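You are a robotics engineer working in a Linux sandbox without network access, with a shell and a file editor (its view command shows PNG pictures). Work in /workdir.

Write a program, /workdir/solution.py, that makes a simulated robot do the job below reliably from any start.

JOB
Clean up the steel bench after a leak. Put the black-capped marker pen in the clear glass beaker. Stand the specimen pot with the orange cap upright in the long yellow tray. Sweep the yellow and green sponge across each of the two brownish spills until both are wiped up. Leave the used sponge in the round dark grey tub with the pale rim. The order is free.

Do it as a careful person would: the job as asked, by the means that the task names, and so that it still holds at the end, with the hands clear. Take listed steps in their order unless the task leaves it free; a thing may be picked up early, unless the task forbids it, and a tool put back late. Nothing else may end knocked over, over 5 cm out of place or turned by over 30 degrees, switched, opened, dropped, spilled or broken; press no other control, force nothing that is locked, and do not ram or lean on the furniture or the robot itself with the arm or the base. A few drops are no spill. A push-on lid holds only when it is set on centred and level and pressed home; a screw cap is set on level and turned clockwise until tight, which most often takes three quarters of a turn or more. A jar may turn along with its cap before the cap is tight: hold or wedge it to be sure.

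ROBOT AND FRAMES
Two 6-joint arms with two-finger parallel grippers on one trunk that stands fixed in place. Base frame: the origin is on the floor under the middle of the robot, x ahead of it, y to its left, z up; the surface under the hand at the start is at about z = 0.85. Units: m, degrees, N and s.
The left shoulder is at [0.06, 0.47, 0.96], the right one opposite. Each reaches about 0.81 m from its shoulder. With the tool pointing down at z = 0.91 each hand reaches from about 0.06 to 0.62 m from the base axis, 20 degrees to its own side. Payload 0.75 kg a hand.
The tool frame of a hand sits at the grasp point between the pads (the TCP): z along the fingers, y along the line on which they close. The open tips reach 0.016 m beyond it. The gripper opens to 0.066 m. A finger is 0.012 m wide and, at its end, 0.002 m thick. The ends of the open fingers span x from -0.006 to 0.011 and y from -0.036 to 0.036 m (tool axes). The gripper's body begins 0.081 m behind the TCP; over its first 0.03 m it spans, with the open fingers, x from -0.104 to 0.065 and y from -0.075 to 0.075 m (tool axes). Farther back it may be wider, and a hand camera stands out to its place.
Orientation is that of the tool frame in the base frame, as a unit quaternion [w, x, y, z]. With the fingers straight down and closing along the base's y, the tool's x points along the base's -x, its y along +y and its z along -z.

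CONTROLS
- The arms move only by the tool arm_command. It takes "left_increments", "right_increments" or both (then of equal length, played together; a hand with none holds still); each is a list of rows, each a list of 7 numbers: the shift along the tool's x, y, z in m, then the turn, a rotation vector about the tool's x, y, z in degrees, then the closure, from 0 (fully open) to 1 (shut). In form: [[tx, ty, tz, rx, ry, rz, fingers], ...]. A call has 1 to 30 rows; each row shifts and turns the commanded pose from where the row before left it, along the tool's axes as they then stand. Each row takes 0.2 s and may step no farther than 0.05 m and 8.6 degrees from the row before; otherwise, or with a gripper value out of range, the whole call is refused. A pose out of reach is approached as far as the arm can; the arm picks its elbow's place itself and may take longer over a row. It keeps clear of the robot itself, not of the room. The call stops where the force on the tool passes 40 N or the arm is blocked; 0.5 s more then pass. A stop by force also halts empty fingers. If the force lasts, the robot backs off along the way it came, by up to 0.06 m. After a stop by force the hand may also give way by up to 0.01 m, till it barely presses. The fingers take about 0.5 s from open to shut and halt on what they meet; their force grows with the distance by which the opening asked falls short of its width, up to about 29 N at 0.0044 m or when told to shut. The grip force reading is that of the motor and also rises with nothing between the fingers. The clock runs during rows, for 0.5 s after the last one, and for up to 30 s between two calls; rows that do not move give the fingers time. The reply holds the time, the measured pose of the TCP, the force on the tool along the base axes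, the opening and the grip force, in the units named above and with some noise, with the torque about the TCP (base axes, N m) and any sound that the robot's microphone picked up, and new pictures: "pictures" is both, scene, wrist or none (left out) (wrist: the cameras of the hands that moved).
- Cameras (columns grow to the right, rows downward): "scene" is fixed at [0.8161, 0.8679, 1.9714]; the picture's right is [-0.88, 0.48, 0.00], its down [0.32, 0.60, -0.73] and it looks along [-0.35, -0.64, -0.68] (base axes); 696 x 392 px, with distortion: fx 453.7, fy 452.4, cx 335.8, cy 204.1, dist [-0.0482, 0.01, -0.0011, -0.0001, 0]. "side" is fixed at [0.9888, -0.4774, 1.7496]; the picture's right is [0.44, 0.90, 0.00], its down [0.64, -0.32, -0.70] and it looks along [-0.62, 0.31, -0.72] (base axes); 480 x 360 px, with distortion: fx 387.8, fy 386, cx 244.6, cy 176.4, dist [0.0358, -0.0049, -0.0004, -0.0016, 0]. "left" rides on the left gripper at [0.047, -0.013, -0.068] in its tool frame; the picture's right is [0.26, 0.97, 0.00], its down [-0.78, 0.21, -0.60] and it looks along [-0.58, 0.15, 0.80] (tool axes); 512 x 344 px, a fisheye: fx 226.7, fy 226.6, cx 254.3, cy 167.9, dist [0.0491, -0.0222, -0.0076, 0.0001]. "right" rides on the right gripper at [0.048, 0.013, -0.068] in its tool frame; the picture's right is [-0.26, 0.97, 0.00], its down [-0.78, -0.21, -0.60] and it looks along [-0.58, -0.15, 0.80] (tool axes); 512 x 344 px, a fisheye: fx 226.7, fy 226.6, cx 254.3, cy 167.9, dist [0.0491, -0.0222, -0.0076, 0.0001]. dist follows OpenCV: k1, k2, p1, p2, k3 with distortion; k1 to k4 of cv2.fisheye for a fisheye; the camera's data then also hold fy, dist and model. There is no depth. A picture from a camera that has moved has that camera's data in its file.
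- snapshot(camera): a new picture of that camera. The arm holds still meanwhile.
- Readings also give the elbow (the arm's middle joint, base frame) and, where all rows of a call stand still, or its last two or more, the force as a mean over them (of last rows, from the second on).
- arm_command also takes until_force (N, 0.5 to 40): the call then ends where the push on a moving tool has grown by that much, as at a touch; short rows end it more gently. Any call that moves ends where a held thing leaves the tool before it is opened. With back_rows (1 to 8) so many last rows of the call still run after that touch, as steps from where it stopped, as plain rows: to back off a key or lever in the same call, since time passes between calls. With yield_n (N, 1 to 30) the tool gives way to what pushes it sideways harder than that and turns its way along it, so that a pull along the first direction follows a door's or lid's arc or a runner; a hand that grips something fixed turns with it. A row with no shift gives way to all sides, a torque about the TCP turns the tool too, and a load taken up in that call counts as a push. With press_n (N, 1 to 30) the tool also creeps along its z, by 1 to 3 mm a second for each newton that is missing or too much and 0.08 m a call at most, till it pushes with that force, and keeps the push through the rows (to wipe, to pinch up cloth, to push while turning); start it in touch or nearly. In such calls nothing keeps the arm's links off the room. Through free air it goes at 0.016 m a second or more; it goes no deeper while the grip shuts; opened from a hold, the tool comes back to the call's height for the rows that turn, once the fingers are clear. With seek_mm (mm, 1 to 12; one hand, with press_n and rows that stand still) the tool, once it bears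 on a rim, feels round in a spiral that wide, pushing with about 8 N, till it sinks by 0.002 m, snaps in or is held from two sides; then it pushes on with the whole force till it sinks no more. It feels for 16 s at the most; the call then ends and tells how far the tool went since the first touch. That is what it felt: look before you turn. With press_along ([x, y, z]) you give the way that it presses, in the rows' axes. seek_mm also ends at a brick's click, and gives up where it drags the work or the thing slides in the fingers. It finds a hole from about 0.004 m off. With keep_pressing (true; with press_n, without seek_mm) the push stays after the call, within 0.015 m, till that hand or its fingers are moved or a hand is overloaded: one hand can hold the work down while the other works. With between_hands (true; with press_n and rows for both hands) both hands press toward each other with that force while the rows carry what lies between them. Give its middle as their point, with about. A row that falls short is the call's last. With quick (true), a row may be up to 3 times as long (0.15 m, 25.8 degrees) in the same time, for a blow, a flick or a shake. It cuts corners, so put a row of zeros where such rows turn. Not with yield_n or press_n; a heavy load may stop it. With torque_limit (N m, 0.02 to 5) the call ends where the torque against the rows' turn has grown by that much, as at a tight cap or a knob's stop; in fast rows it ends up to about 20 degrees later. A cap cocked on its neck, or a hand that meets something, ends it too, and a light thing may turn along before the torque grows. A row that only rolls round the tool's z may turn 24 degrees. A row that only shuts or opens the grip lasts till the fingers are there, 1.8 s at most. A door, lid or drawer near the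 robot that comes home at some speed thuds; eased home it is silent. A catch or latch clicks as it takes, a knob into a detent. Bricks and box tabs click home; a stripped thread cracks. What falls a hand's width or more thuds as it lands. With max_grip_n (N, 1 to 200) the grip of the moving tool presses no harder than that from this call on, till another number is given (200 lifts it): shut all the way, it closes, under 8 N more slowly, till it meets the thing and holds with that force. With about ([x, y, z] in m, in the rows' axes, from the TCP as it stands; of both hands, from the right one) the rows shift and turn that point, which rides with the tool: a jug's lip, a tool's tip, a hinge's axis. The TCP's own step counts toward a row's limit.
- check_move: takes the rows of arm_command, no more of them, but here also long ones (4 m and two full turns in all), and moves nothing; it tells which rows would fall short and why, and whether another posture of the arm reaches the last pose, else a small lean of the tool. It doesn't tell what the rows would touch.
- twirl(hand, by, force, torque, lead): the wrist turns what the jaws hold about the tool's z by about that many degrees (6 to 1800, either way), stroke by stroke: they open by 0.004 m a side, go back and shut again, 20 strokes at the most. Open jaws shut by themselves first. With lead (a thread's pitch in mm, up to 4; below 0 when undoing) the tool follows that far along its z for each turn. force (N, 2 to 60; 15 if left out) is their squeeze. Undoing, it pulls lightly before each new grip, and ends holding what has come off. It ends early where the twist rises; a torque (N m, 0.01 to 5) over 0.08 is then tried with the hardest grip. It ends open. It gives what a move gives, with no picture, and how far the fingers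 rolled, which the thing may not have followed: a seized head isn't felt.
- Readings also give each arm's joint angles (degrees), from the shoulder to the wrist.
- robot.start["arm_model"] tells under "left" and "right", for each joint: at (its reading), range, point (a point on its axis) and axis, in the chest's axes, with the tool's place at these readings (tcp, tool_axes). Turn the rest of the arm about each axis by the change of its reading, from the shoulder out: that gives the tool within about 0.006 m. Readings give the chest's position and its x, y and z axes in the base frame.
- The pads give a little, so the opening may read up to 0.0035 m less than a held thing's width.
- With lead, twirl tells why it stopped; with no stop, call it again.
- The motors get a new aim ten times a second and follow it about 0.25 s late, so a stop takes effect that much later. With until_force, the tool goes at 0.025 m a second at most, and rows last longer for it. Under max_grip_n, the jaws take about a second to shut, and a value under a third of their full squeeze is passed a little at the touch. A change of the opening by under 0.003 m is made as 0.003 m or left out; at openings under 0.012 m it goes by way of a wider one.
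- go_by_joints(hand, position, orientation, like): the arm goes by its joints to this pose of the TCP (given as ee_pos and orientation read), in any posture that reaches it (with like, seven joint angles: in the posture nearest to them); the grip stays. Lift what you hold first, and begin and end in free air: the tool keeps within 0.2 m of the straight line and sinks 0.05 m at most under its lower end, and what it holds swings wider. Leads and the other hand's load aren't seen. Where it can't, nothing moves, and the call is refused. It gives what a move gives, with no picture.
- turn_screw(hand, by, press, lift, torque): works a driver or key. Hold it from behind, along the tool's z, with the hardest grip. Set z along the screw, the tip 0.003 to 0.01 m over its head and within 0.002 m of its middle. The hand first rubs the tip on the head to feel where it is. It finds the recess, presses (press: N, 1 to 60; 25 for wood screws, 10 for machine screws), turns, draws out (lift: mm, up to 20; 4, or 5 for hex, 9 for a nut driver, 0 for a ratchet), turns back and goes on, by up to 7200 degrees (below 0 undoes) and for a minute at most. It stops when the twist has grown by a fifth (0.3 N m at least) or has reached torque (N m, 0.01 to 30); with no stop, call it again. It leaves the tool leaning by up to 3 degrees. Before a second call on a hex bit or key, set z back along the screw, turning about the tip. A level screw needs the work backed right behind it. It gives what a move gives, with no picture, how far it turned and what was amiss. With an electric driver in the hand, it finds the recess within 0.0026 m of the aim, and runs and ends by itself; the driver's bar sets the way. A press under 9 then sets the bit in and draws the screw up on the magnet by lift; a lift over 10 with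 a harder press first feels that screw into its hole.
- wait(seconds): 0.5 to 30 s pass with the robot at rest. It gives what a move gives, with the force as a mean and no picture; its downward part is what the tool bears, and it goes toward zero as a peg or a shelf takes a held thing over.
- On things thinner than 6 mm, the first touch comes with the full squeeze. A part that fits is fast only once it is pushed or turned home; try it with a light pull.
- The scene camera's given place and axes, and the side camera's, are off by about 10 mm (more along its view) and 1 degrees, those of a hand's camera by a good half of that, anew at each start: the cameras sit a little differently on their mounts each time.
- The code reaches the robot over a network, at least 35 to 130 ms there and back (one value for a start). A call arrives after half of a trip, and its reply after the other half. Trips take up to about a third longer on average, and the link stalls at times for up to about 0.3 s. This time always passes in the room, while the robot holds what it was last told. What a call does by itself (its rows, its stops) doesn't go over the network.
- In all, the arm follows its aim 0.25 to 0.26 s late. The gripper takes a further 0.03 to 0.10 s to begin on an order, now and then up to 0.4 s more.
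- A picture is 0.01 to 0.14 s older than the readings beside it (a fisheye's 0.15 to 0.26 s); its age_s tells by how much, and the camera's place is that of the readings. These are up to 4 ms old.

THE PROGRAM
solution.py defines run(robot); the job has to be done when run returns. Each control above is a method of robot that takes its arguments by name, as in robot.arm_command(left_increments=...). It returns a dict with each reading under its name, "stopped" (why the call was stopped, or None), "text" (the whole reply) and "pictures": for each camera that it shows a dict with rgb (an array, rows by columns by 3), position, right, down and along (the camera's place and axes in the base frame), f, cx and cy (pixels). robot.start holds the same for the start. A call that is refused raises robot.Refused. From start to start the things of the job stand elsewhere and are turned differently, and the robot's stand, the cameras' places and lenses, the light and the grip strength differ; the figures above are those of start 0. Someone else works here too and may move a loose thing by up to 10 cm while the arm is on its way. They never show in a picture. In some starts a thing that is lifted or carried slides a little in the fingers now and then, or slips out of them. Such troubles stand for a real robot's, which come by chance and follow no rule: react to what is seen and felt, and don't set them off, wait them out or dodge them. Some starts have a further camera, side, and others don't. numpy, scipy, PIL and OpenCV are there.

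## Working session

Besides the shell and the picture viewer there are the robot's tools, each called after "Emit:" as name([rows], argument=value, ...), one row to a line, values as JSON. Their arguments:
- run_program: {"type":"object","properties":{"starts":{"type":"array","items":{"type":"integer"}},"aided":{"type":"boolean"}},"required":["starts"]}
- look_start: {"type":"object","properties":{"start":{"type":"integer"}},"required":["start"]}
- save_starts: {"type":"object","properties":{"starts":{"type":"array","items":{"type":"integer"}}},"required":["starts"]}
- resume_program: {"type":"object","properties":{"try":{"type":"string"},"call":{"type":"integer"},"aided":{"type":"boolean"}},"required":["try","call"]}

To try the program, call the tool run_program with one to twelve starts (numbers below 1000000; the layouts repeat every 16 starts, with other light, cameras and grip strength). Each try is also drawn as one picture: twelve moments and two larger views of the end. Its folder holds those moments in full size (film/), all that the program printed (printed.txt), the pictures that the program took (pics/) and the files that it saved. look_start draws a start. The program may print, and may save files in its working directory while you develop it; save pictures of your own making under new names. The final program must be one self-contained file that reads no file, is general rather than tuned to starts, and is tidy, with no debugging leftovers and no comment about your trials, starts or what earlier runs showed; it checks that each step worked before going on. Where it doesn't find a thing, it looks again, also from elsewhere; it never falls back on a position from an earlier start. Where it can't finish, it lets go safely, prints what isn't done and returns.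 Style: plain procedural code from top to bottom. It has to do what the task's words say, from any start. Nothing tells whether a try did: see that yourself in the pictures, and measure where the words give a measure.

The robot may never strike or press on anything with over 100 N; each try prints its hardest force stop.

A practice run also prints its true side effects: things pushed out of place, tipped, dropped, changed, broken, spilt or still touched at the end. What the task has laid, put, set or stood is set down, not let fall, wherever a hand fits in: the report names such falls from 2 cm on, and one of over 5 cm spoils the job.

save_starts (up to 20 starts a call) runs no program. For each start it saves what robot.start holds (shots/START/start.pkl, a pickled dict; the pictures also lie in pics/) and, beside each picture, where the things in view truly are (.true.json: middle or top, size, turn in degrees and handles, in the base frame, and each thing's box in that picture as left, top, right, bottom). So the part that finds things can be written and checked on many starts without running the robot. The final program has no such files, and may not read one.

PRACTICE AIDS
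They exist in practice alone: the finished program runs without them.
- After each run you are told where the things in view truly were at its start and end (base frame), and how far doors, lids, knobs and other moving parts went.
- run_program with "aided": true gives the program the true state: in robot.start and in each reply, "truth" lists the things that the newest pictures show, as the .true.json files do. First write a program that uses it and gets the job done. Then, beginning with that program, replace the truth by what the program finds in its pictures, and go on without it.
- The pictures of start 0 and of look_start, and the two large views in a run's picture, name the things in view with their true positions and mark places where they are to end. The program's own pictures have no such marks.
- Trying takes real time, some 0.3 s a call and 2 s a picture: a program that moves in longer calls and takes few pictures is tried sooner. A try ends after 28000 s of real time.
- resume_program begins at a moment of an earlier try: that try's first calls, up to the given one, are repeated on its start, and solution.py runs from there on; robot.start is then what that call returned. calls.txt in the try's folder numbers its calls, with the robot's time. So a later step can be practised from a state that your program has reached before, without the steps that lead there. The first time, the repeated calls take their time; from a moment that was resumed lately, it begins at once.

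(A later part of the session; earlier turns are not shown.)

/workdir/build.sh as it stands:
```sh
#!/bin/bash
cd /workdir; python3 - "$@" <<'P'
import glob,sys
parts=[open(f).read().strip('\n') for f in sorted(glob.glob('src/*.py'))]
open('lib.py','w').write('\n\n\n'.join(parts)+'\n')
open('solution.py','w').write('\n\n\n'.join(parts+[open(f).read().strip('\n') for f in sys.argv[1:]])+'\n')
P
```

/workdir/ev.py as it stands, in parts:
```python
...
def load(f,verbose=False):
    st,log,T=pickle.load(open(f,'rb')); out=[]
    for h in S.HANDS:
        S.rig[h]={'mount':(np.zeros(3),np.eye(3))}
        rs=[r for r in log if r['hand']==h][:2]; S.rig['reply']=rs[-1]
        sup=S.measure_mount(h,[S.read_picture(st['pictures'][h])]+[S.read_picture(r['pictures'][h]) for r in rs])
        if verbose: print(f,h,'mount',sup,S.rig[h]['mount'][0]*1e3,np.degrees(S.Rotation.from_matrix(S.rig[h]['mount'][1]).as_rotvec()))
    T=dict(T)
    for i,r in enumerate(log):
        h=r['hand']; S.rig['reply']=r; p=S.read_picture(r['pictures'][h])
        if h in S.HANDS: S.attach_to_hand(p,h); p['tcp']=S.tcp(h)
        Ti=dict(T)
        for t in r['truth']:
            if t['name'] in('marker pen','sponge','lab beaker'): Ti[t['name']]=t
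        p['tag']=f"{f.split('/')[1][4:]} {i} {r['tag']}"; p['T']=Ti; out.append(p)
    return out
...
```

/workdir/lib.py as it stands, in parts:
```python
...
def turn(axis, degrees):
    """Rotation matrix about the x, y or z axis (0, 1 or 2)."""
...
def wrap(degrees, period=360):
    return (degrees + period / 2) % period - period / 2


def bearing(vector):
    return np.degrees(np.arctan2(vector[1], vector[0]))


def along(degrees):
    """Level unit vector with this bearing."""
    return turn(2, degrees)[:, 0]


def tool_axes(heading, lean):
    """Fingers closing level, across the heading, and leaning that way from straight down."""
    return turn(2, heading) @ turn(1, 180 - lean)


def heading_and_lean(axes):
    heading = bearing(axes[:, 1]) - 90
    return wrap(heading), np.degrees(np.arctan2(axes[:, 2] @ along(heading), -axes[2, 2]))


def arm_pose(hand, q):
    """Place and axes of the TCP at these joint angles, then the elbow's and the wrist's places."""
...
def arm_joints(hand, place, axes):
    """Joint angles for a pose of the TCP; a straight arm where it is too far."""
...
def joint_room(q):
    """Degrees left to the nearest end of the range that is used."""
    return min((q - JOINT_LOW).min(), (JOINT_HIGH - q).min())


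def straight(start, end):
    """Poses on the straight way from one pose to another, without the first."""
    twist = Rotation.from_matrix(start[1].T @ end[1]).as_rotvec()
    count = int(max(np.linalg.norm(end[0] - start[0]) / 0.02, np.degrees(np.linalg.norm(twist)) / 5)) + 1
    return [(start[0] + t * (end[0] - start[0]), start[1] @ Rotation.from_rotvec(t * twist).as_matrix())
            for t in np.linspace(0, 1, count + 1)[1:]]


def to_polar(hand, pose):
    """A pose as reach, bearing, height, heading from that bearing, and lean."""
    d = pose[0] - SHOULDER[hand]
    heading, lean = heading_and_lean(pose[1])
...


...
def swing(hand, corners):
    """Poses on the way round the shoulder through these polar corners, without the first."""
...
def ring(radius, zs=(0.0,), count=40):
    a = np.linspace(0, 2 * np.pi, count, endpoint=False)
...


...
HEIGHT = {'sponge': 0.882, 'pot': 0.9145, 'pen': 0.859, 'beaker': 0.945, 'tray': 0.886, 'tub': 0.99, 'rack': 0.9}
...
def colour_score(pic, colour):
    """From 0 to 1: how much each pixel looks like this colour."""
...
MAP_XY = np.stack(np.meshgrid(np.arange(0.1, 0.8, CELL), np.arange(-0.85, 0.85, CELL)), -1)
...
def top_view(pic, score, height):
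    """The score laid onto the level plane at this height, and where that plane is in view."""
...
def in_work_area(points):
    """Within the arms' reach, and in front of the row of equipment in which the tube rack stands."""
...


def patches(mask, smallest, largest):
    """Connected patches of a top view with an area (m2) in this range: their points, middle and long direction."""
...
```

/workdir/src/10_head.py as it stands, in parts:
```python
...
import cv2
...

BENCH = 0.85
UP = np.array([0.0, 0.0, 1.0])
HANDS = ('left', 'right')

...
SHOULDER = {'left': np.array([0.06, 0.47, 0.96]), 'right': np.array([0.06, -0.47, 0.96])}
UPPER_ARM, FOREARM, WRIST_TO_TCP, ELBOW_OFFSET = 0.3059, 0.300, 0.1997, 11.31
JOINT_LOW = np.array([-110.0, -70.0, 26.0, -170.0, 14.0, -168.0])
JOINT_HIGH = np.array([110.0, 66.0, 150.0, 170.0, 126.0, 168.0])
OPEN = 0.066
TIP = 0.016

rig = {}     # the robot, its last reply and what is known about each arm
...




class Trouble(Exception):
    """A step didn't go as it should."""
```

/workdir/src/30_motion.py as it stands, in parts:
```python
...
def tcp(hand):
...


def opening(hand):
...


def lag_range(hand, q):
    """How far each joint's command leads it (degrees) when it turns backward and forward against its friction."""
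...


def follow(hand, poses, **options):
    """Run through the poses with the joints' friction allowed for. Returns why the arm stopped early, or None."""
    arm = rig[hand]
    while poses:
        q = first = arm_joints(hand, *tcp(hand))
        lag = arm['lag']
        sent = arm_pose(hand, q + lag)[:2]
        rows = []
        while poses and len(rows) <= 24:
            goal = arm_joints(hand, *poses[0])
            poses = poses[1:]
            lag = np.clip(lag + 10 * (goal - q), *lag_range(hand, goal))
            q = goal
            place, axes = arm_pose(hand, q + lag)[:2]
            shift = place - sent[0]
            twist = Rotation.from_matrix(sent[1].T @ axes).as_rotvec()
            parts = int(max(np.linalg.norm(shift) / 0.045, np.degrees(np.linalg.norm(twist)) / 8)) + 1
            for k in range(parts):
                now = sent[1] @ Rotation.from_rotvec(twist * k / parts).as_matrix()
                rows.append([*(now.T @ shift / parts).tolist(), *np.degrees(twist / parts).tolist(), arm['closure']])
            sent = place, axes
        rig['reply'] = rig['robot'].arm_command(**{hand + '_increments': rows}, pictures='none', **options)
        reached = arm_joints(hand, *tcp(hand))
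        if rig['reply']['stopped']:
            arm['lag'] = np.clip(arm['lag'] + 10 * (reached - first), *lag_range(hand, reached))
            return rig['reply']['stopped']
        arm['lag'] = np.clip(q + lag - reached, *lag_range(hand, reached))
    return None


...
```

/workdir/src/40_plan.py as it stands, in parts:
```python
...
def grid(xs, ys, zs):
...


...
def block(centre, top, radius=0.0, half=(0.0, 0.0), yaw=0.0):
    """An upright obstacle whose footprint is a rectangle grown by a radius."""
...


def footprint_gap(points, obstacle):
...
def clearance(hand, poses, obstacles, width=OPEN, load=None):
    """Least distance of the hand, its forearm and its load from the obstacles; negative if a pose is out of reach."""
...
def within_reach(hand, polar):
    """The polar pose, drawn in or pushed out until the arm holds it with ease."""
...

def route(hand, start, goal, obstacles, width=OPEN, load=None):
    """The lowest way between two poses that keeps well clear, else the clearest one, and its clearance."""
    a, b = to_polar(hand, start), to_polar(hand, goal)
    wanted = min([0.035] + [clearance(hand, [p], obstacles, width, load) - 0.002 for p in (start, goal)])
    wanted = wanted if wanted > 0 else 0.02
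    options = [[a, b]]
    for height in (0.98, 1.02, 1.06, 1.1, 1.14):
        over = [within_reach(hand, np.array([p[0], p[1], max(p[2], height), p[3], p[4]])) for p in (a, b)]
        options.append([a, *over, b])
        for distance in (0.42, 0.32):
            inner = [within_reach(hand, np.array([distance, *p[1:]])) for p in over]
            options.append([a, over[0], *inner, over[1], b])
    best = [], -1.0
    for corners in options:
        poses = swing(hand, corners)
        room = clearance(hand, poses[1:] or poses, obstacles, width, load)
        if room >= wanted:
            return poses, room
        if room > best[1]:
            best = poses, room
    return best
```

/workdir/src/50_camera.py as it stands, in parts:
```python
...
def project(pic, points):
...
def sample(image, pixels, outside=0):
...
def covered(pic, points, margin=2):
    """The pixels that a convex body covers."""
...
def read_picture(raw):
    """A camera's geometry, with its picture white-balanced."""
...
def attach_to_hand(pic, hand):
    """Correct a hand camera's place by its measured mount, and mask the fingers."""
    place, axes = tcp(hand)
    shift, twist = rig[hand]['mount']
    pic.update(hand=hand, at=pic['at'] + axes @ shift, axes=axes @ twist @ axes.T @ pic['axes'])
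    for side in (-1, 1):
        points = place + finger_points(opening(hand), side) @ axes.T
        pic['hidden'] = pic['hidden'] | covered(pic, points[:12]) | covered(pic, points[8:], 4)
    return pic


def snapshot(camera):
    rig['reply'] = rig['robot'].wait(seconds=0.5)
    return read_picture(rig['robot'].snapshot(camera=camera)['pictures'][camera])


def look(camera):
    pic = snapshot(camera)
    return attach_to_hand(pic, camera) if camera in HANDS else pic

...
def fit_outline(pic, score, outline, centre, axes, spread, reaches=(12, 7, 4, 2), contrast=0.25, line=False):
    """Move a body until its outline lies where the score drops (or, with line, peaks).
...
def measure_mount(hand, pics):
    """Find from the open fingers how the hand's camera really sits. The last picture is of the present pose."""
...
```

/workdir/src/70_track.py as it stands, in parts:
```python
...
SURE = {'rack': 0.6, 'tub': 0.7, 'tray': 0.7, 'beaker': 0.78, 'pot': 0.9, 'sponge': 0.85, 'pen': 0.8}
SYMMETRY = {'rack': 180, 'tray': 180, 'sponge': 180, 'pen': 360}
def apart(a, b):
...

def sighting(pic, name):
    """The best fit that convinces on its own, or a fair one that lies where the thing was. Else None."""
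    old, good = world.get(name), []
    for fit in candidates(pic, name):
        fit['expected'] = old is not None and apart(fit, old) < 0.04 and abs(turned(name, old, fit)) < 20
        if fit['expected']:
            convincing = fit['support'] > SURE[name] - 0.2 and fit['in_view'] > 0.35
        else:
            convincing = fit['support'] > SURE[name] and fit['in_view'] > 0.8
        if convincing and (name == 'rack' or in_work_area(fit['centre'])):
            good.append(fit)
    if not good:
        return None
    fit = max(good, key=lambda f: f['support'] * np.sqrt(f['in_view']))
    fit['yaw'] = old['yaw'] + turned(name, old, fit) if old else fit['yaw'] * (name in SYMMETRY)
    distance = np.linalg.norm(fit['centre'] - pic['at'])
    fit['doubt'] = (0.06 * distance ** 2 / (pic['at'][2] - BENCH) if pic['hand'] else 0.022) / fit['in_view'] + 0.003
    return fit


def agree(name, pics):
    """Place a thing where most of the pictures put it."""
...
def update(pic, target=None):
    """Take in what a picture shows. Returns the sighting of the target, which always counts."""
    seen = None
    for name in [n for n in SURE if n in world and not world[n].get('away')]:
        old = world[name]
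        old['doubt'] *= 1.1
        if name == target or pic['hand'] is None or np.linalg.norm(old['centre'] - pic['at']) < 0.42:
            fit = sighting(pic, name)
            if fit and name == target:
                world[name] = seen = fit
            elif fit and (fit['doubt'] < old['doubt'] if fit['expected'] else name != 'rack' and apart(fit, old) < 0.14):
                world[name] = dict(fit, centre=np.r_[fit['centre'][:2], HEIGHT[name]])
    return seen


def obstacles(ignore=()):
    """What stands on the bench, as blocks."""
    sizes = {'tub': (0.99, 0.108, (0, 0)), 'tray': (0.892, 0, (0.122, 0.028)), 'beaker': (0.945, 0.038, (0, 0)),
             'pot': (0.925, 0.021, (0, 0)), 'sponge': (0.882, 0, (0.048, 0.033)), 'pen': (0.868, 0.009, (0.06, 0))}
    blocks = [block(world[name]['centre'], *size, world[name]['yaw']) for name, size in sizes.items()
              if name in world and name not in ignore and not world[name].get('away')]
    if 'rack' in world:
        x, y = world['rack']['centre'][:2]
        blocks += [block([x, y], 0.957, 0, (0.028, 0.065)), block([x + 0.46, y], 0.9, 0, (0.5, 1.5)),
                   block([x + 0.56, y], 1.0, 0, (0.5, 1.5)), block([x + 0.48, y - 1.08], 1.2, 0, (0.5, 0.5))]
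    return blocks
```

View /workdir/v/a.png

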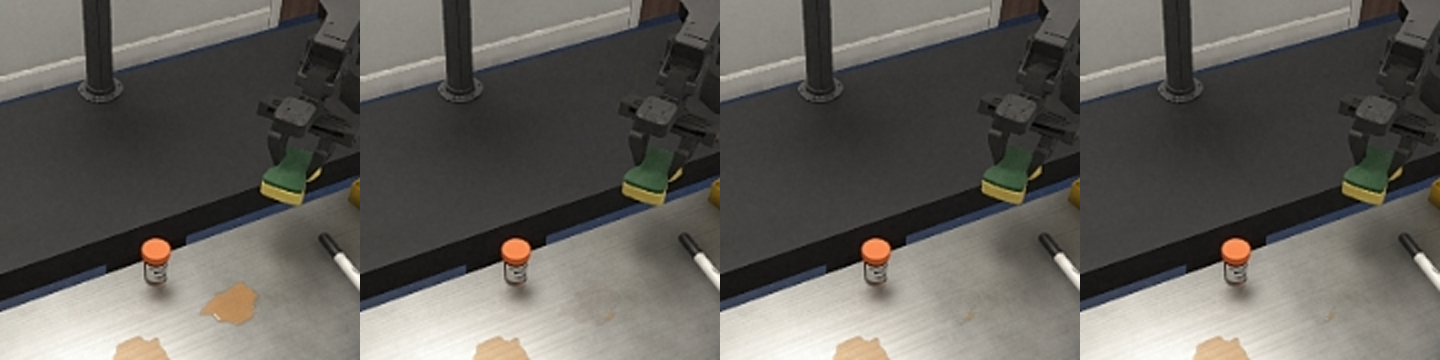

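```bash
cd /workdir; python3 - <<'P'
s=open('src/10_head.py').read()
s=s.replace("JOINT_LOW = np.array([-110.0, -70.0, 26.0,","JOINT_LOW = np.array([-110.0, -70.0, 40.0,")
open('src/10_head.py','w').write(s)

s=open('src/30_motion.py').read()
a=s.index("def follow")
s=s[:a]+'''def follow(hand, poses, pressing=False):
    """Run through the poses with the joints' friction allowed for. Returns why the arm stopped early, or None.

    What the arm falls short by is made up in the next move, unless it is pressing on something.
    """
    arm = rig[hand]
    while poses:
        q, lag, rows = arm_joints(hand, *tcp(hand)), arm['lag'], []
        sent = arm_pose(hand, q + lag)[:2]
        while poses and len(rows) <= 22:
            goal, poses = arm_joints(hand, *poses[0]), poses[1:]
            q, lag = goal, np.clip(lag + 10 * (goal - q), *lag_range(hand, goal))
            place, axes = arm_pose(hand, q + lag)[:2]
            shift = place - sent[0]
            twist = Rotation.from_matrix(sent[1].T @ axes).as_rotvec()
            parts = int(max(np.linalg.norm(shift) / 0.045, np.degrees(np.linalg.norm(twist)) / 8)) + 1
            for k in range(parts):
                now = sent[1] @ Rotation.from_rotvec(twist * k / parts).as_matrix()
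                rows.append([*(now.T @ shift / parts).tolist(), *np.degrees(twist / parts).tolist(), arm['closure']])
            sent = place, axes
        stopped = command(hand, rows)
        if stopped:
            return stopped
        reached = arm_joints(hand, *tcp(hand))
        arm['lag'] = q + lag - reached if pressing else np.clip(q + lag - reached, *lag_range(hand, reached))
    return None


def command(hand, rows, **options):
    rig['reply'] = rig['robot'].arm_command(**{hand + '_increments': rows}, pictures='none', **options)
    if rig['reply']['stopped']:
        rig[hand]['lag'] = np.clip(0.0, *lag_range(hand, arm_joints(hand, *tcp(hand))))
    return rig['reply']['stopped']


def grips(hand):
    """Whether the fingers still feel what the hand took."""
    low, high = GRIP[rig[hand]['held']['name']]['reads']
    return low < opening(hand) < high and rig['reply'][hand + '_grasp_force'] > 2.5


def move(hand, poses, pressing=False):
    """Follow the poses to their end. A stop for a load that turns out to be still in the fingers is passed over."""
    for _ in range(4):
        stopped = follow(hand, poses, pressing)
        if rig[hand]['held'] and not grips(hand):
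            raise Trouble('the %s slipped out of the fingers' % rig[hand]['held']['name'])
        if not stopped:
            return
        if 'left the tool' not in stopped:
            break
        place, axes = tcp(hand)
        poses = poses[np.argmin([np.linalg.norm(p - place) + 0.1 * np.linalg.norm(a - axes) for p, a in poses]):]
    raise Trouble(stopped)


def move_through(hand, corners):
    poses = [tcp(hand)]
    for corner in corners:
        poses += straight(poses[-1], corner)
    move(hand, poses[1:])


def reach(hand, pose, within=0.002):
    """Go straight to a pose and correct until the reading is that near to it."""
    for _ in range(4):
        move_through(hand, [pose])
        if np.linalg.norm(tcp(hand)[0] - pose[0]) < within:
            return


def shifted(pose, up=0.0, back=0.0):
    return pose[0] + up * UP - back * pose[1][:, 2], pose[1]


def lower(hand, pose):
    """Sink toward a pose in short steps. Tells whether something bore the hand on the way."""
    start = tcp(hand)[0]
    for goal in np.linspace(start, pose[0], int(np.linalg.norm(pose[0] - start) / 0.003) + 2)[1:]:
        move(hand, [(goal, pose[1])], pressing=True)
        if tcp(hand)[0][2] - goal[2] > 0.0035:
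            return True
    return False


def set_fingers(hand, width, force=200):
    """Open or shut the fingers to a width, pressing no harder than the force."""
    closure = rig[hand]['closure'] = float(1 - width / OPEN)
    for _ in range(3):
        if not command(hand, [[0.0] * 6 + [closure]] * 3, max_grip_n=force):
            return
'''
open('src/30_motion.py','w').write(s)

s=open('src/40_plan.py').read()
a=s.index("def route(")
s=s[:a]+'''def route(hand, start, goal, blocks, width=OPEN, load=None):
    """The lowest way between two poses that keeps well clear, else the clearest one, and its clearance."""
    a, b = to_polar(hand, start), to_polar(hand, goal)
    blocks = blocks + [block([0, 0], BENCH - 0.01, 2.0)]
    wanted = max(min([0.035] + [clearance(hand, [p], blocks, width, load) - 0.002 for p in (start, goal)]), 0.01)
    options = [[a, b]]
    for height in (0.94, 0.98, 1.02, 1.06, 1.1, 1.14):
        over = [within_reach(hand, np.array([p[0], p[1], max(p[2], height), p[3], p[4]])) for p in (a, b)]
        options.append([a, *over, b])
        for distance in (0.42, 0.32):
            inner = [within_reach(hand, np.array([distance, *p[1:]])) for p in over]
            upright = [within_reach(hand, np.array([distance, *p[1:4], 0.0])) for p in over]
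            options += [[a, over[0], *inner, over[1], b], [a, over[0], *upright, over[1], b]]
    best = [], -1.0
    for corners in options:
        poses = swing(hand, corners)
        room = clearance(hand, poses[1:] or poses, blocks, width, load)
        if room >= wanted:
            return poses, room
        if room > best[1]:
            best = poses, room
    return best


def strain(hand, poses, blocks, width=OPEN, load=None):
    """What it costs to work at these poses: for little room, a joint near its end and a nearly straight arm."""
    joints = np.array([arm_joints(hand, *pose) for pose in poses])
    spare = joint_room(joints)
    room = clearance(hand, poses, blocks, width, load) if spare > 2 else -1.0
    if room < 0.004:
        return np.inf
    return (max(0.036 - room, 0) / 0.01) ** 2 + (max(14 - spare, 0) / 7) ** 2 + (max(62 - joints[:, 2].min(), 0) / 10) ** 2
'''
open('src/40_plan.py','w').write(s)

s=open('src/50_camera.py').read()
s=s.replace("""    \"\"\"Correct a hand camera's place by its measured mount, and mask the fingers.\"\"\"""","""    \"\"\"Correct a hand camera's place by its measured mount, and mask the fingers and what they hold.\"\"\"""")
s=s.replace("""covered(pic, points[8:], 4)
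    return pic""","""covered(pic, points[8:], 4)
    pic['fingers'] = pic['hidden']
    if rig[hand]['held']:
        pic['hidden'] = pic['hidden'] | covered(pic, place + load_points(rig[hand]['held']) @ axes.T, 4)
    rig[hand]['view'] = dict(pic, at=(pic['at'] - place) @ axes, axes=axes.T @ pic['axes'])
    return pic


def share_in_view(hand, pose, points):
    \"\"\"The share of the points that the hand's camera would see from a pose, past its fingers and its load.\"\"\"
    view = rig[hand]['view']
    return (sample(np.float32(view['hidden']), project(view, (points - pose[0]) @ pose[1])[None], 1) == 0).mean()""")
open('src/50_camera.py','w').write(s)
s=open('ev.py').read()
s=s.replace("S.rig[h]={'mount':(np.zeros(3),np.eye(3))}","S.rig[h]={'mount':(np.zeros(3),np.eye(3)),'held':None}")
open('ev.py','w').write(s)
P
cat > src/75_spill.py <<'P'
# ---------------------------------------------------------------- finding the spills

def stains(pic, level, smallest):
    """Brownish patches on the bare bench."""
    score = colour_score(pic, 'tan').copy()
    for name, radius, top in (('pot', 0.035, 0.925), ('sponge', 0.068, 0.885), ('tub', 0.12, 0.995)):
        if name in world and not world[name].get('away'):
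            score[covered(pic, np.r_[world[name]['centre'][:2], 0] + ring(radius, (BENCH - 0.02, top), 12))] = 0
    view, in_view = top_view(pic, score, BENCH)
    mask = (view > level) & in_work_area(MAP_XY + [0.04, 0])
    if 'tray' in world:
        mask &= footprint_gap(MAP_XY, block(world['tray']['centre'], 0, 0, (0.122, 0.028), world['tray']['yaw'])) > 0.05
    found = patches(cv2.morphologyEx(np.uint8(mask), cv2.MORPH_CLOSE, np.ones((5, 5), np.uint8)), smallest, 0.01)
    unseen = MAP_XY[cv2.morphologyEx(np.uint8(in_view), cv2.MORPH_GRADIENT, np.ones((3, 3), np.uint8)) > 0]
    for patch in found:
        patch['whole'] = np.linalg.norm(unseen[:, None] - patch['points'][::7], axis=-1).min(initial=1) > 0.006
        patch['doubt'] = doubt(pic, np.r_[patch['middle'], BENCH])
    return found


def find_spills(pics):
    """The two brownish patches on which the pictures agree best, each as the points that it covers."""
    found = [patch for pic in pics for patch in stains(pic, 0.45, 0.0008)]
    spills = []
    while found and len(spills) < 2:
        groups = [[q for q in found if np.linalg.norm(q['middle'] - p['middle']) < 0.05] for p in found]
        group = max(groups, key=lambda group: sum(len(p['points']) for p in group))
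        weights = [(len(p['points']) / p['doubt']) ** 2 * (1 if p['whole'] else 0.1) for p in group]
        middle = np.average([p['middle'] for p in group], 0, weights)
        best = group[np.argmax(weights)]
        spills.append(best['points'] + middle - best['middle'])
        found = [p for p in found if np.linalg.norm(p['middle'] - middle) > 0.07]
    return spills
P
cat > src/80_act.py <<'P'
# ---------------------------------------------------------------- going and looking

PARK = {'left': (np.array([0.32, 0.47, 1.14]), tool_axes(0, 0)), 'right': (np.array([0.32, -0.47, 1.14]), tool_axes(0, 0))}
SURVEY = {'right': ((0.3, -0.35, 10), (0.3, -0.12, 20), (0.43, -0.18, 15)),
          'left': ((0.3, 0.12, -20), (0.44, 0.18, -15), (0.37, 0.32, -10), (0.44, 0.44, 0), (0.29, 0.45, 0))}


def load_points(held):
    return None if held is None else held['centre'] + GRIP[held['name']]['shape'] @ held['axes'].T


def way_to(hand, pose):
    return route(hand, tcp(hand), pose, obstacles(), opening(hand), load_points(rig[hand]['held']))


def go(hand, pose):
    """Go round the obstacles to a pose, with the other arm out of the way."""
    other = HANDS[hand == 'left']
    if pose is not PARK[hand] and np.linalg.norm(tcp(other)[0] - PARK[other][0]) > 0.03:
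        go(other, PARK[other])
    poses, room = way_to(hand, pose)
    if room < 0:
        raise Trouble('no clear way for the %s hand' % hand)
    move(hand, poses)


def go_to_best(hand, options):
    """Go to the cheapest of the options (cost, pose, details) to which there is a way. Returns its details."""
    for cost, pose, details in sorted(options, key=lambda option: option[0])[:12]:
        if cost < np.inf and way_to(hand, pose)[1] > 0.003:
            go(hand, pose)
            return details
    raise Trouble('no room for the %s hand to work in' % hand)


def look_at(hand, points, distance=0.17, unlike=None):
    """Take a picture from where the points are best in view, and not from a place near to unlike."""
    middle, options = points.mean(0), []
    blocks, load = obstacles(), load_points(rig[hand]['held'])
    for heading in bearing(middle - SHOULDER[hand]) + np.arange(-90, 91, 30):
        for lean in (-12, 0, 15, 30):
            for aside in (0.0, -0.1, 0.1) if rig[hand]['held'] else (0.0,):
                axes = tool_axes(heading, lean)
                pose = middle - axes @ [0, aside, distance], axes
                cost = strain(hand, [pose], blocks, opening(hand), load) + abs(lean) / 15
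                cost += 20 * (1 - share_in_view(hand, pose, points)) + np.linalg.norm(axes - tcp(hand)[1]) / 2
                if unlike is not None:
                    cost += 60 * max(0.13 - np.linalg.norm(pose[0] - unlike), 0)
                options.append((cost, pose, None))
    go_to_best(hand, options)
    return look(hand)


def sweep(hand):
    """Pictures of the hand's half of the bench; the first ones also serve to measure how its camera sits."""
    pics, plain = [], [read_picture(rig['robot'].start['pictures'][hand])]
    for x, y, heading in SURVEY[hand]:
        go(hand, (np.array([x, y, 1.13]), tool_axes(heading, 0)))
        plain.append(snapshot(hand))
        if not rig[hand]['measured'] and len(plain) > 2:
            rig[hand]['measured'] = measure_mount(hand, plain) > 0.8
        pics.append((plain[-1], rig['reply']))
    now = rig['reply']
    for pic, rig['reply'] in pics:
        attach_to_hand(pic, hand)
    rig['reply'] = now
    return [pic for pic, _ in pics]


def fixed_pictures():
    return [look(camera) for camera in rig['robot'].start['pictures'] if camera not in HANDS]


def survey(names):
    """Look over the whole bench and place these things anew. Returns the pictures."""
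    pics = sweep('right') + sweep('left') + fixed_pictures()
    for name in names:
        agree(name, pics)
    return pics


def nearest_hand(point):
    return min(HANDS, key=lambda hand: np.linalg.norm(point[:2] - SHOULDER[hand][:2]))


def find_again(name):
    """Look for a thing round the place where it last was, then all over the bench."""
    if name in world:
        point = np.r_[world.pop(name)['centre'][:2], BENCH]
        hand = nearest_hand(point)
        pics = [look_at(hand, point + ring(0.09, count=12), 0.24)]
        pics.append(look_at(hand, point + ring(0.09, count=12), 0.24, tcp(hand)[0]))
        agree(name, pics + fixed_pictures())
    if name not in world:
        survey([name])
    if name not in world:
        raise Trouble('the %s is nowhere to be seen' % name)


def home_in(hand, name, path_for):
    """From the first pose of a path to its second, which follow the thing as the hand's camera sees it."""
    for step in range(6):
        before = world[name]
        pic = look(hand)
        if rig[hand]['held']:
            measure_load(hand, pic)
        if not update(pic, name):
            world[name]['lost'] = True
            raise Trouble('the %s is not where it was' % name)
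        if apart(before, world[name]) > 0.045 or (step and apart(before, world[name]) > 0.025):
            raise Trouble('the %s has been moved' % name)
        path = path_for(world[name])
        off = path[1][0] - tcp(hand)[0]
        if step and np.linalg.norm(off[:2]) < 0.004 and abs(off[2]) < 0.01:
            return path
        reach(hand, path[1])
    raise Trouble('the hand does not come to rest over the %s' % name)


# ---------------------------------------------------------------- taking hold

# For each thing: the opening on the way in and when shut, the squeeze, the opening read in a hold, its outer points.
GRIP = {'pot': {'open': OPEN, 'shut': 0.0, 'force': 18, 'reads': (0.028, 0.047),
                'shape': np.vstack([ring(0.021, (0.0065, -0.0065), 12), ring(0.017, (-0.035, -0.0645), 12)])},
        'pen': {'open': 0.046, 'shut': 0.0, 'force': 22, 'reads': (0.011, 0.025),
                'shape': ring(0.009, np.linspace(-0.0675, 0.0675, 7), 6)[:, [2, 0, 1]]},
        'sponge': {'open': OPEN, 'shut': 0.038, 'force': 200, 'reads': (0.03, 0.05),
                   'shape': grid(np.linspace(-0.0475, 0.0475, 5), [-0.0325, 0, 0.0325], [-0.032, 0])}}


def grasps(name):
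    """Ways to take a thing: the heading from its own, the lean, how far ahead of its middle, and a cost."""
    if name == 'pot':
        return [{'turn': t, 'lean': lean, 'shift': 0.0, 'cost': abs(lean - 15) / 15}
                for t in range(0, 360, 15) for lean in (5, 15, 25, 35, 45)]
    if name == 'pen':
        return [{'turn': t, 'lean': lean, 'shift': shift, 'cost': abs(lean - 25) / 15 + t / 180}
                for t in (0, 180) for lean in (-15, 0, 10, 20, 30) for shift in (-0.05, -0.02, 0.02)]
    return [{'turn': t, 'lean': lean, 'shift': 0.0, 'side': side, 'cost': abs(lean - 20) / 15}
            for t in (0, 180) for lean in (0, 10, 20, 28, 36) for side in (-1, 1)]


def grasp_path(name, thing, grasp):
    """Two poses to look from, and the poses from there to the hold.

    The sponge is as wide as the open fingers. So the hand rolls aside, puts one finger down beside it, nudges it
    with that finger and only then rolls level, which brings the other finger down clear of its edge.
    """
    heading = thing['yaw'] + grasp['turn']
    axes = tool_axes(heading, grasp['lean'])
    point = thing['centre'] + grasp['shift'] * along(heading)
    if name != 'sponge':
        hold = point - axes @ [0.002, 0, 0.002 if name == 'pot' else 0.009], axes
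        return [shifted(hold, back=0.1), shifted(hold, back=0.042 if name == 'pot' else 0.03), hold]
    side, path = grasp['side'], []
    point = point + 0.008 * np.tan(np.radians(grasp['lean'])) * along(heading)
    for gap, depth, roll in ((0.007, -0.008, 14), (0.007, 0.008, 14), (-0.004, 0.008, 14), (-0.005, 0.008, 7),
                             (-0.007, 0.008, 0), (-0.007, 0.022, 0)):
        rolled = Rotation.from_rotvec(np.radians(-side * roll) * along(heading)).as_matrix() @ axes
        tip = point + side * (0.0325 + gap) * along(heading + 90) - depth * UP
        path.append((tip - rolled @ [0.003, side * 0.034, TIP], rolled))
    return [shifted(path[-1], back=0.11)] + path


def hold_of(name, thing, pose):
    """A thing's pose in the axes of a tool that has shut on it."""
    heading = heading_and_lean(pose[1])[0]
    yaw = heading + (180 * round(wrap(thing['yaw'] - heading) / 180) if name == 'pen' else 0)
    return {'name': name, 'centre': (thing['centre'] - pose[0]) @ pose[1] * [1, 0, 1], 'axes': pose[1].T @ turn(2, yaw)}


def pose_with(held, centre, heading, lean):
    """The tool's pose that puts the middle of its load there."""
    axes = tool_axes(heading, lean)
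    return centre - axes @ held['centre'], axes


def lean_for(up):
    """The lean at which this direction in the tool's axes points up."""
    return np.degrees(np.arctan2(-up[0], -up[2]))


def measure_load(hand, pic):
    """A pen can turn and slide in the fingers: fit it anew."""
    held, (place, axes) = rig[hand]['held'], tcp(hand)
    if held['name'] != 'pen':
        return
    local = dict(rig[hand]['view'], hidden=pic['fingers'])
    pivot, fits = np.array([0.002, 0, 0.01]), []
    for pitch in (0, -8, 8, -18, 18, -30, 30):
        centre = pivot + turn(1, pitch) @ (held['centre'] - pivot)
        fits.append(fit_outline(local, colour_score(pic, 'dark'), pen_outline, centre, turn(1, pitch) @ held['axes'],
                                [0.006, 0.002, 0.006, 2, 6, 2], (12, 7, 4, 2), 0.18))
    fit = max(fits, key=lambda f: f['support'] * f['in_view'])
    if fit['support'] > 0.6 and fit['in_view'] > 0.4:
        held.update(centre=fit['centre'], axes=fit['axes'])


def pick(hand, name, options):
    """Take a thing with the best of these grasps (cost, grasp) and lift it."""
    set_fingers(hand, GRIP[name]['open'])
    grasp = go_to_best(hand, [(cost, grasp_path(name, world[name], g)[0], g) for cost, g in options])
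    path = home_in(hand, name, lambda thing: grasp_path(name, thing, grasp))
    if clearance(hand, path[2:], obstacles([name]), opening(hand)) < 0:
        raise Trouble('no room for the fingers at the %s' % name)
    if name == 'pen':
        move_through(hand, [shifted(path[2], up=0.008)])
        lower(hand, shifted(path[2], up=-0.014))
        move(hand, [shifted(tcp(hand), up=0.001)])
    elif name == 'pot':
        reach(hand, path[2])
    else:
        for corners in (path[2:3], path[3:4], path[4:6], path[6:]):
            move_through(hand, corners)
        fit = update(look(hand), name)
        if not fit or fit['support'] < 0.7 or abs((fit['centre'] - tcp(hand)[0]) @ tcp(hand)[1][:, 1]) > 0.006:
            raise Trouble('a finger caught on the sponge')
    set_fingers(hand, GRIP[name]['shut'], GRIP[name]['force'])
    rig[hand]['held'] = hold_of(name, world[name], tcp(hand))
    world[name]['away'] = True
    if not grips(hand):
        raise Trouble('the fingers missed the %s' % name)
    move_through(hand, [shifted(tcp(hand), up=0.045)])
    measure_load(hand, look(hand))


def let_go(hand):
    """Open the fingers, and note the thing where they held it."""
    held, (place, axes) = rig[hand]['held'], tcp(hand)
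    rig[hand]['held'] = None
    set_fingers(hand, OPEN)
    world[held['name']] = {'centre': place + axes @ held['centre'], 'doubt': 0.01,
                           'yaw': bearing((axes @ held['axes'])[:, 0]) * (held['name'] in SYMMETRY)}


def set_down(hand, pose):
    """Lower the load until it rests at about this pose."""
    move_through(hand, [shifted(pose, up=0.016)])
    if not lower(hand, shifted(pose, up=-0.025)):
        raise Trouble('nothing bears the %s' % rig[hand]['held']['name'])


def put_on_bench(hand, spot):
    """Lay or stand the load at a spot, and draw the hand away."""
    held = rig[hand]['held']
    go_to_best(hand, [(cost, shifted(pose, up=0.045), None) for cost, pose in bench_poses(hand, held, spot)])
    set_down(hand, shifted(tcp(hand), up=-0.045))
    move(hand, [tcp(hand)])
    let_go(hand)
    move_through(hand, [shifted(tcp(hand), back=0.04), shifted(tcp(hand), back=0.08, up=0.02)])


def bench_poses(hand, held, spot):
    """Poses, with their cost, that rest a load at a spot."""
    name, lean = held['name'], lean_for(held['axes'][:, 2])
    if name == 'pot':
        headings = bearing(spot['centre'] - SHOULDER[hand]) + np.arange(-150, 151, 30)
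    else:
        ahead = bearing((tool_axes(0, lean) @ held['axes'])[:, 0])
        headings = spot['yaw'] - ahead + np.arange(0, 360, SYMMETRY[name])
    poses = [pose_with(held, spot['centre'], heading, lean) for heading in headings]
    blocks = obstacles([name])
    return [(strain(hand, [pose, shifted(pose, back=0.08, up=0.02)], blocks, OPEN, load_points(held)), pose) for pose in poses]


def rated_grasps(hand, name, thing, use):
    """The grasps that are possible, cheapest first, with the cost of what is then done with that hold."""
    blocks, rated = obstacles([name]), []
    for grasp in grasps(name):
        path = grasp_path(name, thing, grasp)
        cost = grasp['cost'] + strain(hand, path[:3] + path[-1:], blocks, GRIP[name]['open'])
        if cost < np.inf:
            rated.append((cost + use(hand, hold_of(name, thing, path[-1])), grasp))
    return sorted([option for option in rated if option[0] < np.inf], key=lambda option: option[0])


def remembered(use):
    """The same cost function, worked out once for each kind of hold."""
    known = {}

    def cost(hand, held):
        key = hand, tuple(np.round(held['centre'], 3) + 0), tuple(np.round(held['axes'][:, 0], 2) + 0)
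        if key not in known:
            known[key] = use(hand, held)
        return known[key]
    return cost


def free_spots(name, hand):
    """Clear places on the bench that lie handy for this hand and near to the thing."""
    back = world['rack']['centre'][0] - 0.11
    points = grid(np.arange(world['front'], max(back, world['front'] + 0.01), 0.03), np.arange(-0.3, 0.5, 0.03), [HEIGHT[name]])
    gaps = np.min([footprint_gap(points, b) for b in obstacles([name])]
                  + [np.linalg.norm(points[:, None, :2] - spill[::9], axis=-1).min(1) + 0.02 for spill in world['spills']], 0)
    reaches = [np.linalg.norm((points - SHOULDER[h])[:, :2], axis=1) for h in (hand, nearest_hand(world[name]['centre']))]
    costs = np.maximum(0.12 - gaps, 0) + sum(np.maximum(r - 0.52, 0) + np.maximum(0.3 - r, 0) for r in reaches)
    costs += 0.1 * np.linalg.norm(points - world[name]['centre'], axis=1)
    turns = (0,) if name == 'pot' else (0, -35, 35, 90)
    return [{'centre': points[i], 'yaw': (bearing(points[i] - SHOULDER[hand]) + t) * (name != 'pot')}
            for i in np.argsort(costs)[:10] if gaps[i] > 0.07 for t in turns]


def fetch(hand, name, use):
    """Take a thing in a hold that suits its use. If it lies badly for that, either hand first moves it."""
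    use = remembered(use)
    for _ in range(3):
        if name not in world or world[name].get('lost'):
            find_again(name)
        direct = rated_grasps(hand, name, world[name], use)
        least, relay = direct[0][0] - 6 if direct else np.inf, None
        for spot in free_spots(name, hand) if least > 2 else []:
            after = rated_grasps(hand, name, spot, use)
            for carrier in HANDS if after and after[0][0] < least else []:
                first = rated_grasps(carrier, name, world[name],
                                     remembered(lambda h, held: min(cost for cost, _ in bench_poses(h, held, spot))))
                if first and first[0][0] + after[0][0] < least:
                    least, relay = first[0][0] + after[0][0], (carrier, first, spot)
        if relay is None:
            break
        pick(relay[0], name, relay[1])
        put_on_bench(relay[0], relay[2])
    if not direct:
        raise Trouble('no way to take the %s' % name)
    pick(hand, name, direct)
P
cat > src/90_job.py <<'P'
# ---------------------------------------------------------------- the pot into the tray

def tray_path(held, tray, option):
    """Two poses to look from, and the pose at which the pot stands in the tray."""
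    centre = tray['centre'] + option['shift'] * along(tray['yaw']) + (HEIGHT['pot'] + 0.004 - HEIGHT['tray']) * UP
    rest = pose_with(held, centre, tray['yaw'] + option['turn'], lean_for(held['axes'][:, 2]))
    return [shifted(rest, up=0.04, back=0.06), shifted(rest, up=0.044), rest]


def tray_options(hand, held):
    blocks, options = obstacles(['pot', 'tray']), []
    for shift in (-0.07, -0.035, 0.0, 0.035, 0.07):
        for t in range(0, 360, 20):
            option = {'shift': shift, 'turn': t}
            path = tray_path(held, world['tray'], option)
            cost = strain(hand, path, blocks, OPEN, load_points(held)) + 20 * abs(shift) + abs(wrap(t, 180)) / 25
            options.append((cost, path[0], option))
    return options


def stand_pot_in_tray():
    hand = nearest_hand(world['tray']['centre'])
    if not rig[hand]['held']:
        fetch(hand, 'pot', lambda h, held: min(option[0] for option in tray_options(h, held)))
    held = rig[hand]['held']
    option = go_to_best(hand, tray_options(hand, held))
    path = home_in(hand, 'tray', lambda tray: tray_path(held, tray, option))
    if lower(hand, shifted(path[2], up=0.018)):
        raise Trouble('the pot met the rim of the tray')
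    set_down(hand, path[2])
    move(hand, [tcp(hand)])
    let_go(hand)
    move_through(hand, [shifted(tcp(hand), back=0.09)])
    pic = look(hand)
    pot = update(pic, 'pot')
    if not pot:
        world['pot']['lost'] = True
        raise Trouble('the pot is not standing in the tray')


# ---------------------------------------------------------------- the pen into the beaker

def beaker_path(held, beaker, option):
    """Two poses to look from, then the pen's low end just inside the beaker, then on its floor."""
    down = held['axes'][:, 0] * np.sign(held['axes'][:, 0] @ (held['centre'] - [0, 0, 0.01]))
    end = dict(held, centre=held['centre'] + 0.0675 * down)
    lean = lean_for(-down) + option['tilt']
    foot = 0.044 * np.tan(np.radians(option['tilt'])) * along(option['heading']) - 0.087 * UP
    return [pose_with(end, beaker['centre'] + offset, option['heading'], lean)
            for offset in (0.045 * UP, 0.018 * UP, -0.016 * UP, foot)]


def beaker_options(hand, held):
    blocks, options = obstacles(['pen', 'beaker']), []
    if np.linalg.norm(held['centre']) < 0.035:
        return [(np.inf, None, None)]
    for heading in range(0, 360, 15):
        for tilt in (0, 8, 16):
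            option = {'heading': heading, 'tilt': tilt}
            path = beaker_path(held, world['beaker'], option)
            cost = strain(hand, path + [shifted(path[-1], back=0.07)], blocks) + abs(tilt - 8) / 8
            options.append((cost, path[0], option))
    return options


def put_pen_in_beaker():
    hand = nearest_hand(world['beaker']['centre'])
    if not rig[hand]['held']:
        fetch(hand, 'pen', lambda h, held: min(option[0] for option in beaker_options(h, held)))
    held = rig[hand]['held']
    option = go_to_best(hand, beaker_options(hand, held))
    path = home_in(hand, 'beaker', lambda beaker: beaker_path(held, beaker, option))
    if lower(hand, path[2]):
        raise Trouble('the pen met the rim of the beaker')
    set_down(hand, path[3])
    move(hand, [tcp(hand)])
    look(hand)
    let_go(hand)
    world['pen']['away'] = True
    move_through(hand, [shifted(tcp(hand), back=0.07), shifted(tcp(hand), back=0.07, up=0.07)])
    world['beaker']['filled'] = True
    look(hand)


# ---------------------------------------------------------------- wiping

def strokes(hand, held, spill):
    """Arcs round the shoulder, side by side, that cover a spill and keep clear of the things. Also their cost."""
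    offsets = spill - SHOULDER[hand][:2]
    radii, bearings = np.linalg.norm(offsets, axis=1), bearing(offsets.T)
    lean, blocks, load = lean_for(held['axes'][:, 2]), obstacles(['sponge']), load_points(held)
    half = max(np.ptp(radii) / 2 - 0.02, 0.008)
    arcs, total = [], 0.0
    for radius in (radii.min() + radii.max()) / 2 + np.linspace(-half, half, 2 + int(half / 0.035)):
        angles = np.arange(bearings.min() - 1.5 / radius, bearings.max() + 2 / radius, 0.5 / radius)
        poses = [pose_with(held, np.r_[SHOULDER[hand][:2] + radius * along(a)[:2], HEIGHT['sponge']], a, lean) for a in angles]
        clear = [pose for pose in poses if clearance(hand, [pose], blocks, GRIP['sponge']['shut'], load) > 0.012]
        if len(clear) > 1:
            arcs.append(clear)
            total += strain(hand, clear[:1], []) + 10 * (1 - len(clear) / len(poses))
        else:
            total += 30
    return arcs, total


def wipe(hand, spill):
    """Press the sponge lightly on the bench and sweep it to and fro along each arc."""
    for arc in strokes(hand, rig[hand]['held'], spill)[0]:
        go(hand, shifted(arc[0], up=0.03))
        set_down(hand, arc[0])
        depth = tcp(hand)[0][2] - arc[0][0][2] - 0.004
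        there = [shifted(pose, up=depth) for pose in arc[1:-1:2] + arc[-1:]]
        back = there[-2::-1] + [shifted(arc[0], up=depth)]
        move(hand, 2 * (there + back), pressing=True)
        move_through(hand, [shifted(arc[0], up=depth + 0.035)])


def remains(hand, spill):
    """What two pictures from different sides still show of a spill, as points, or None."""
    points = np.column_stack([spill, np.full(len(spill), BENCH)])[::5]
    pics = [look_at(hand, points, 0.15)]
    pics.append(look_at(hand, points, 0.15, tcp(hand)[0]))
    left = [p['points'] for pic in pics for p in stains(pic, 0.3, 0.00002)
            if np.linalg.norm(spill - p['middle'], axis=1).min() < 0.03]
    return np.vstack(left) if left else None


def take_sponge(hand, use):
    """Have the sponge in this hand, in a hold that suits the use."""
    for holder in HANDS:
        held = rig[holder]['held']
        if held and (holder != hand or use(hand, held) > 25):
            use_cost = remembered(use)
            rated = [(min(cost for cost, _ in bench_poses(holder, held, spot))
                      + min([cost for cost, _ in rated_grasps(hand, 'sponge', spot, use_cost)], default=np.inf), spot)
                     for spot in free_spots('sponge', hand)]
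            if not rated:
                raise Trouble('no free place to hand the sponge over')
            put_on_bench(holder, min(rated, key=lambda option: option[0])[1])
    if not rig[hand]['held']:
        fetch(hand, 'sponge', use)


def wipe_spills():
    """Each spill is wiped by the nearer arm, the left one first, until the pictures show nothing of it."""
    world['spills'].sort(key=lambda spill: -spill[:, 1].mean())
    while world['spills']:
        spill = world['spills'][0]
        hand = nearest_hand(spill.mean(0))
        mine = [s for s in world['spills'] if nearest_hand(s.mean(0)) == hand]
        take_sponge(hand, lambda h, held: sum(strokes(h, held, s)[1] for s in mine))
        left = spill
        for _ in range(4):
            wipe(hand, left)
            left = remains(hand, spill)
            if left is None:
                break
        else:
            raise Trouble('some of a spill is still there')
        world['spills'].pop(0)


# ---------------------------------------------------------------- the sponge into the tub

def tub_path(held, tub, heading):
    """Two poses to look from, then the lowest pose in the tub's mouth at which the hand still clears its rim."""
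    axes = tool_axes(heading, 0)
    return [(tub['centre'] + up * UP, axes) for up in (0.13, 0.08, -0.066)]


def tub_options(hand, held):
    blocks, options = obstacles(['sponge', 'tub']), []
    for heading in range(0, 360, 15):
        path = tub_path(held, world['tub'], heading)
        cost = strain(hand, path, blocks) + abs(wrap(heading - bearing(path[0][0] - SHOULDER[hand]))) / 90
        options.append((cost, path[0], heading))
    return options


def leave_sponge_in_tub():
    hand = nearest_hand(world['tub']['centre'])
    take_sponge(hand, lambda h, held: 0.0)
    held = rig[hand]['held']
    heading = go_to_best(hand, tub_options(hand, held))
    path = home_in(hand, 'tub', lambda tub: tub_path(held, tub, heading))
    move_through(hand, [shifted(path[2], up=0.02)])
    lower(hand, path[2])
    let_go(hand)
    world['sponge']['away'] = True
    look(hand)
    move_through(hand, [path[1]])
    look(hand)


# ---------------------------------------------------------------- the job

def back_off():
    """After trouble: open a hand that has lost its load, and lift both hands clear."""
    for hand in HANDS:
        if rig[hand]['held'] and not grips(hand):
            name = rig[hand]['held']['name']
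            let_go(hand)
            world[name]['lost'] = True
        place, axes = tcp(hand)
        if place[2] < 1.05:
            polar = to_polar(hand, (place, axes))
            low = within_reach(hand, polar + [0, 0, 0.05, 0, 0])
            high = within_reach(hand, polar + [0, 0, max(0.1, 1.03 - place[2]), 0, 0])
            follow(hand, swing(hand, [polar, low, high]))


def attempt(step, tries=6):
    for _ in range(tries):
        try:
            step()
            return True
        except Trouble as trouble:
            print('Trying again:', trouble)
            back_off()
    return False


def look_round():
    pics = survey(SURE)
    world['spills'] = find_spills(pics)
    world['front'] = min(world[name]['centre'][0] for name in ('pot', 'sponge', 'tray') if name in world) + 0.02


def run(robot):
    rig.update(robot=robot, reply=robot.start)
    world.clear()
    for hand in HANDS:
        rig[hand] = {'lag': np.array([0, -0.3, -0.2, 0, -0.4, 0]), 'closure': 0.0, 'held': None,
                     'mount': (np.zeros(3), np.eye(3)), 'measured': False}
    for step in (look_round, stand_pot_in_tray, put_pen_in_beaker, wipe_spills, leave_sponge_in_tub):
        if not attempt(step):
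            print('Not done:', step.__name__)
            break
    for hand in HANDS:
        go(hand, PARK[hand])
P
python3 - <<'P'
s=open('/workdir/src/70_track.py').read()
s=s.replace("""    distance = np.linalg.norm(fit['centre'] - pic['at'])
    fit['doubt'] = (0.06 * distance ** 2 / (pic['at'][2] - BENCH) if pic['hand'] else 0.022) / fit['in_view'] + 0.003
""","""    fit['doubt'] = doubt(pic, fit['centre']) / fit['in_view']
""")
s=s.replace("def sighting(",'''def doubt(pic, point):
    """About how far off a picture places this point."""
    return 0.003 + (0.06 * np.sum((point - pic['at']) ** 2) / (pic['at'][2] - BENCH) if pic['hand'] else 0.022)


def sighting(''')
s=s.replace("fit['in_view'] > 0.35","fit['in_view'] > (0.15 if name == 'tray' else 0.3)")
s=s.replace("""    blocks = [block(world""","""    if world.get('beaker', {}).get('filled'):
        sizes['beaker'] = (0.985, 0.065, (0, 0))
    blocks = [block(world""")
s=s.replace("world[name] = dict(fit, centre=np.r_[fit['centre'][:2], HEIGHT[name]])","world[name] = dict(old, centre=np.r_[fit['centre'][:2], HEIGHT[name]], yaw=fit['yaw'], doubt=fit['doubt'])")
open('/workdir/src/70_track.py','w').write(s)
P
cat > debug.py <<'P'
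import pickle, time, traceback, copy
np.set_printoptions(linewidth=200, suppress=True, precision=4)
_log = open('log.txt', 'w'); _pics = []; _T = {}
def _p(*a):
    print('%6.1f' % rig['reply']['time_s'], *a, file=_log, flush=True)
def _r(x): return np.round(np.asarray(x, float), 4).tolist()
def _wrap(name, before=None, after=None):
    f = globals()[name]
    def g(*a, **k):
        if before: before(*a, **k)
        t = time.process_time(); r = f(*a, **k)
        if after: after(r, time.process_time() - t, *a, **k)
        return r
    g.__name__ = name; globals()[name] = g
def _pose(p): return '%s hl %s' % (_r(p[0]), np.round(heading_and_lean(p[1])).tolist())
def _thing(t): return t and '%s yaw %.0f sup %.2f view %.2f' % (_r(t['centre']), t['yaw'], t.get('support', 0), t.get('in_view', 0))
_snap = snapshot
def snapshot(camera):
    rig['reply'] = rig['robot'].wait(seconds=0.5)
    r = rig['robot'].snapshot(camera=camera)
    for t in r.get('truth', []): _T[t['name']] = t
    raw = r['pictures'][camera]
    _pics.append(dict(camera=camera, raw={k: v for k, v in raw.items() if k != 'rgb'}, png=cv2.imencode('.png', raw['rgb'])[1], reply={k: v for k, v in rig['reply'].items() if k != 'pictures'},
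                      world=copy.deepcopy(world), arms={h: copy.deepcopy({k: v for k, v in rig[h].items() if k != 'view'}) for h in HANDS}, truth=dict(_T)))
    _p('  pic', len(_pics) - 1, camera)
    return read_picture(raw)
_wrap('agree', after=lambda r, t, n, pics: _p('agree', n, _thing(world.get(n)), '%.1fs' % t))
_wrap('find_spills', after=lambda r, t, pics: _p('spills', [(_r(s.mean(0)), len(s) * 4) for s in r]))
_wrap('update', after=lambda r, t, pic, target=None: _p('  update', target, _thing(r), 'tcp', pic['hand'] and _pose(tcp(pic['hand']))))
_wrap('go', before=lambda h, p: _p('go', h, _pose(p)))
_wrap('route', after=lambda r, t, *a: (r[1] < 0.012 or t > 2) and _p('  route room %.3f n %d %.1fs' % (r[1], len(r[0]), t)))
_wrap('go_to_best', after=lambda r, t, h, o: _p('  chose', r, 'cost %.1f' % min(x[0] for x in o)))
_wrap('lower', after=lambda r, t, h, p: _p('  lower', r, 'at', _r(tcp(h)[0]), 'goal', _r(p[0]), 'F', rig['reply'][h + '_contact_force']))
_wrap('command', after=lambda r, t, h, rows, **k: r and _p('  STOP', h, r, 'w', opening(h), rig['reply'][h + '_grasp_force']))
_wrap('set_fingers', after=lambda r, t, h, *a: _p('  fingers', h, a, opening(h), rig['reply'][h + '_grasp_force']))
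_wrap('measure_load', after=lambda r, t, h, pic: _p('  load', _r(rig[h]['held']['centre']), _r(rig[h]['held']['axes'][:, 0]), 'w', opening(h), rig['reply'][h + '_grasp_force']))
_wrap('pick', before=lambda h, n, o: _p('PICK', h, n, _thing(world[n]), '%.1f' % o[0][0]))
_wrap('put_on_bench', before=lambda h, s: _p('PUT', h, _thing(s)))
_wrap('wipe', before=lambda h, s: _p('WIPE', h, _r(s.mean(0)), len(s) * 4))
_wrap('remains', after=lambda r, t, h, s: _p('  remains', r is not None and (_r(r.mean(0)), len(r) * 4)))
_wrap('find_again', before=lambda n: _p('FIND', n))
_wrap('back_off', before=lambda: _p('TROUBLE', traceback.format_exc().strip().splitlines()[-1]))
_wrap('attempt', before=lambda s, *a: _p('STEP', s.__name__), after=lambda r, t, s, *a: _p('END', s.__name__, r, 'cpu %.0f' % t))
_run = run
def run(robot):
    try: _run(robot)
    finally: pickle.dump(_pics, open('pics.pkl', 'wb'))
P
./build.sh debug.py; python3 -c "import lib"
```

```text
(no output)
```

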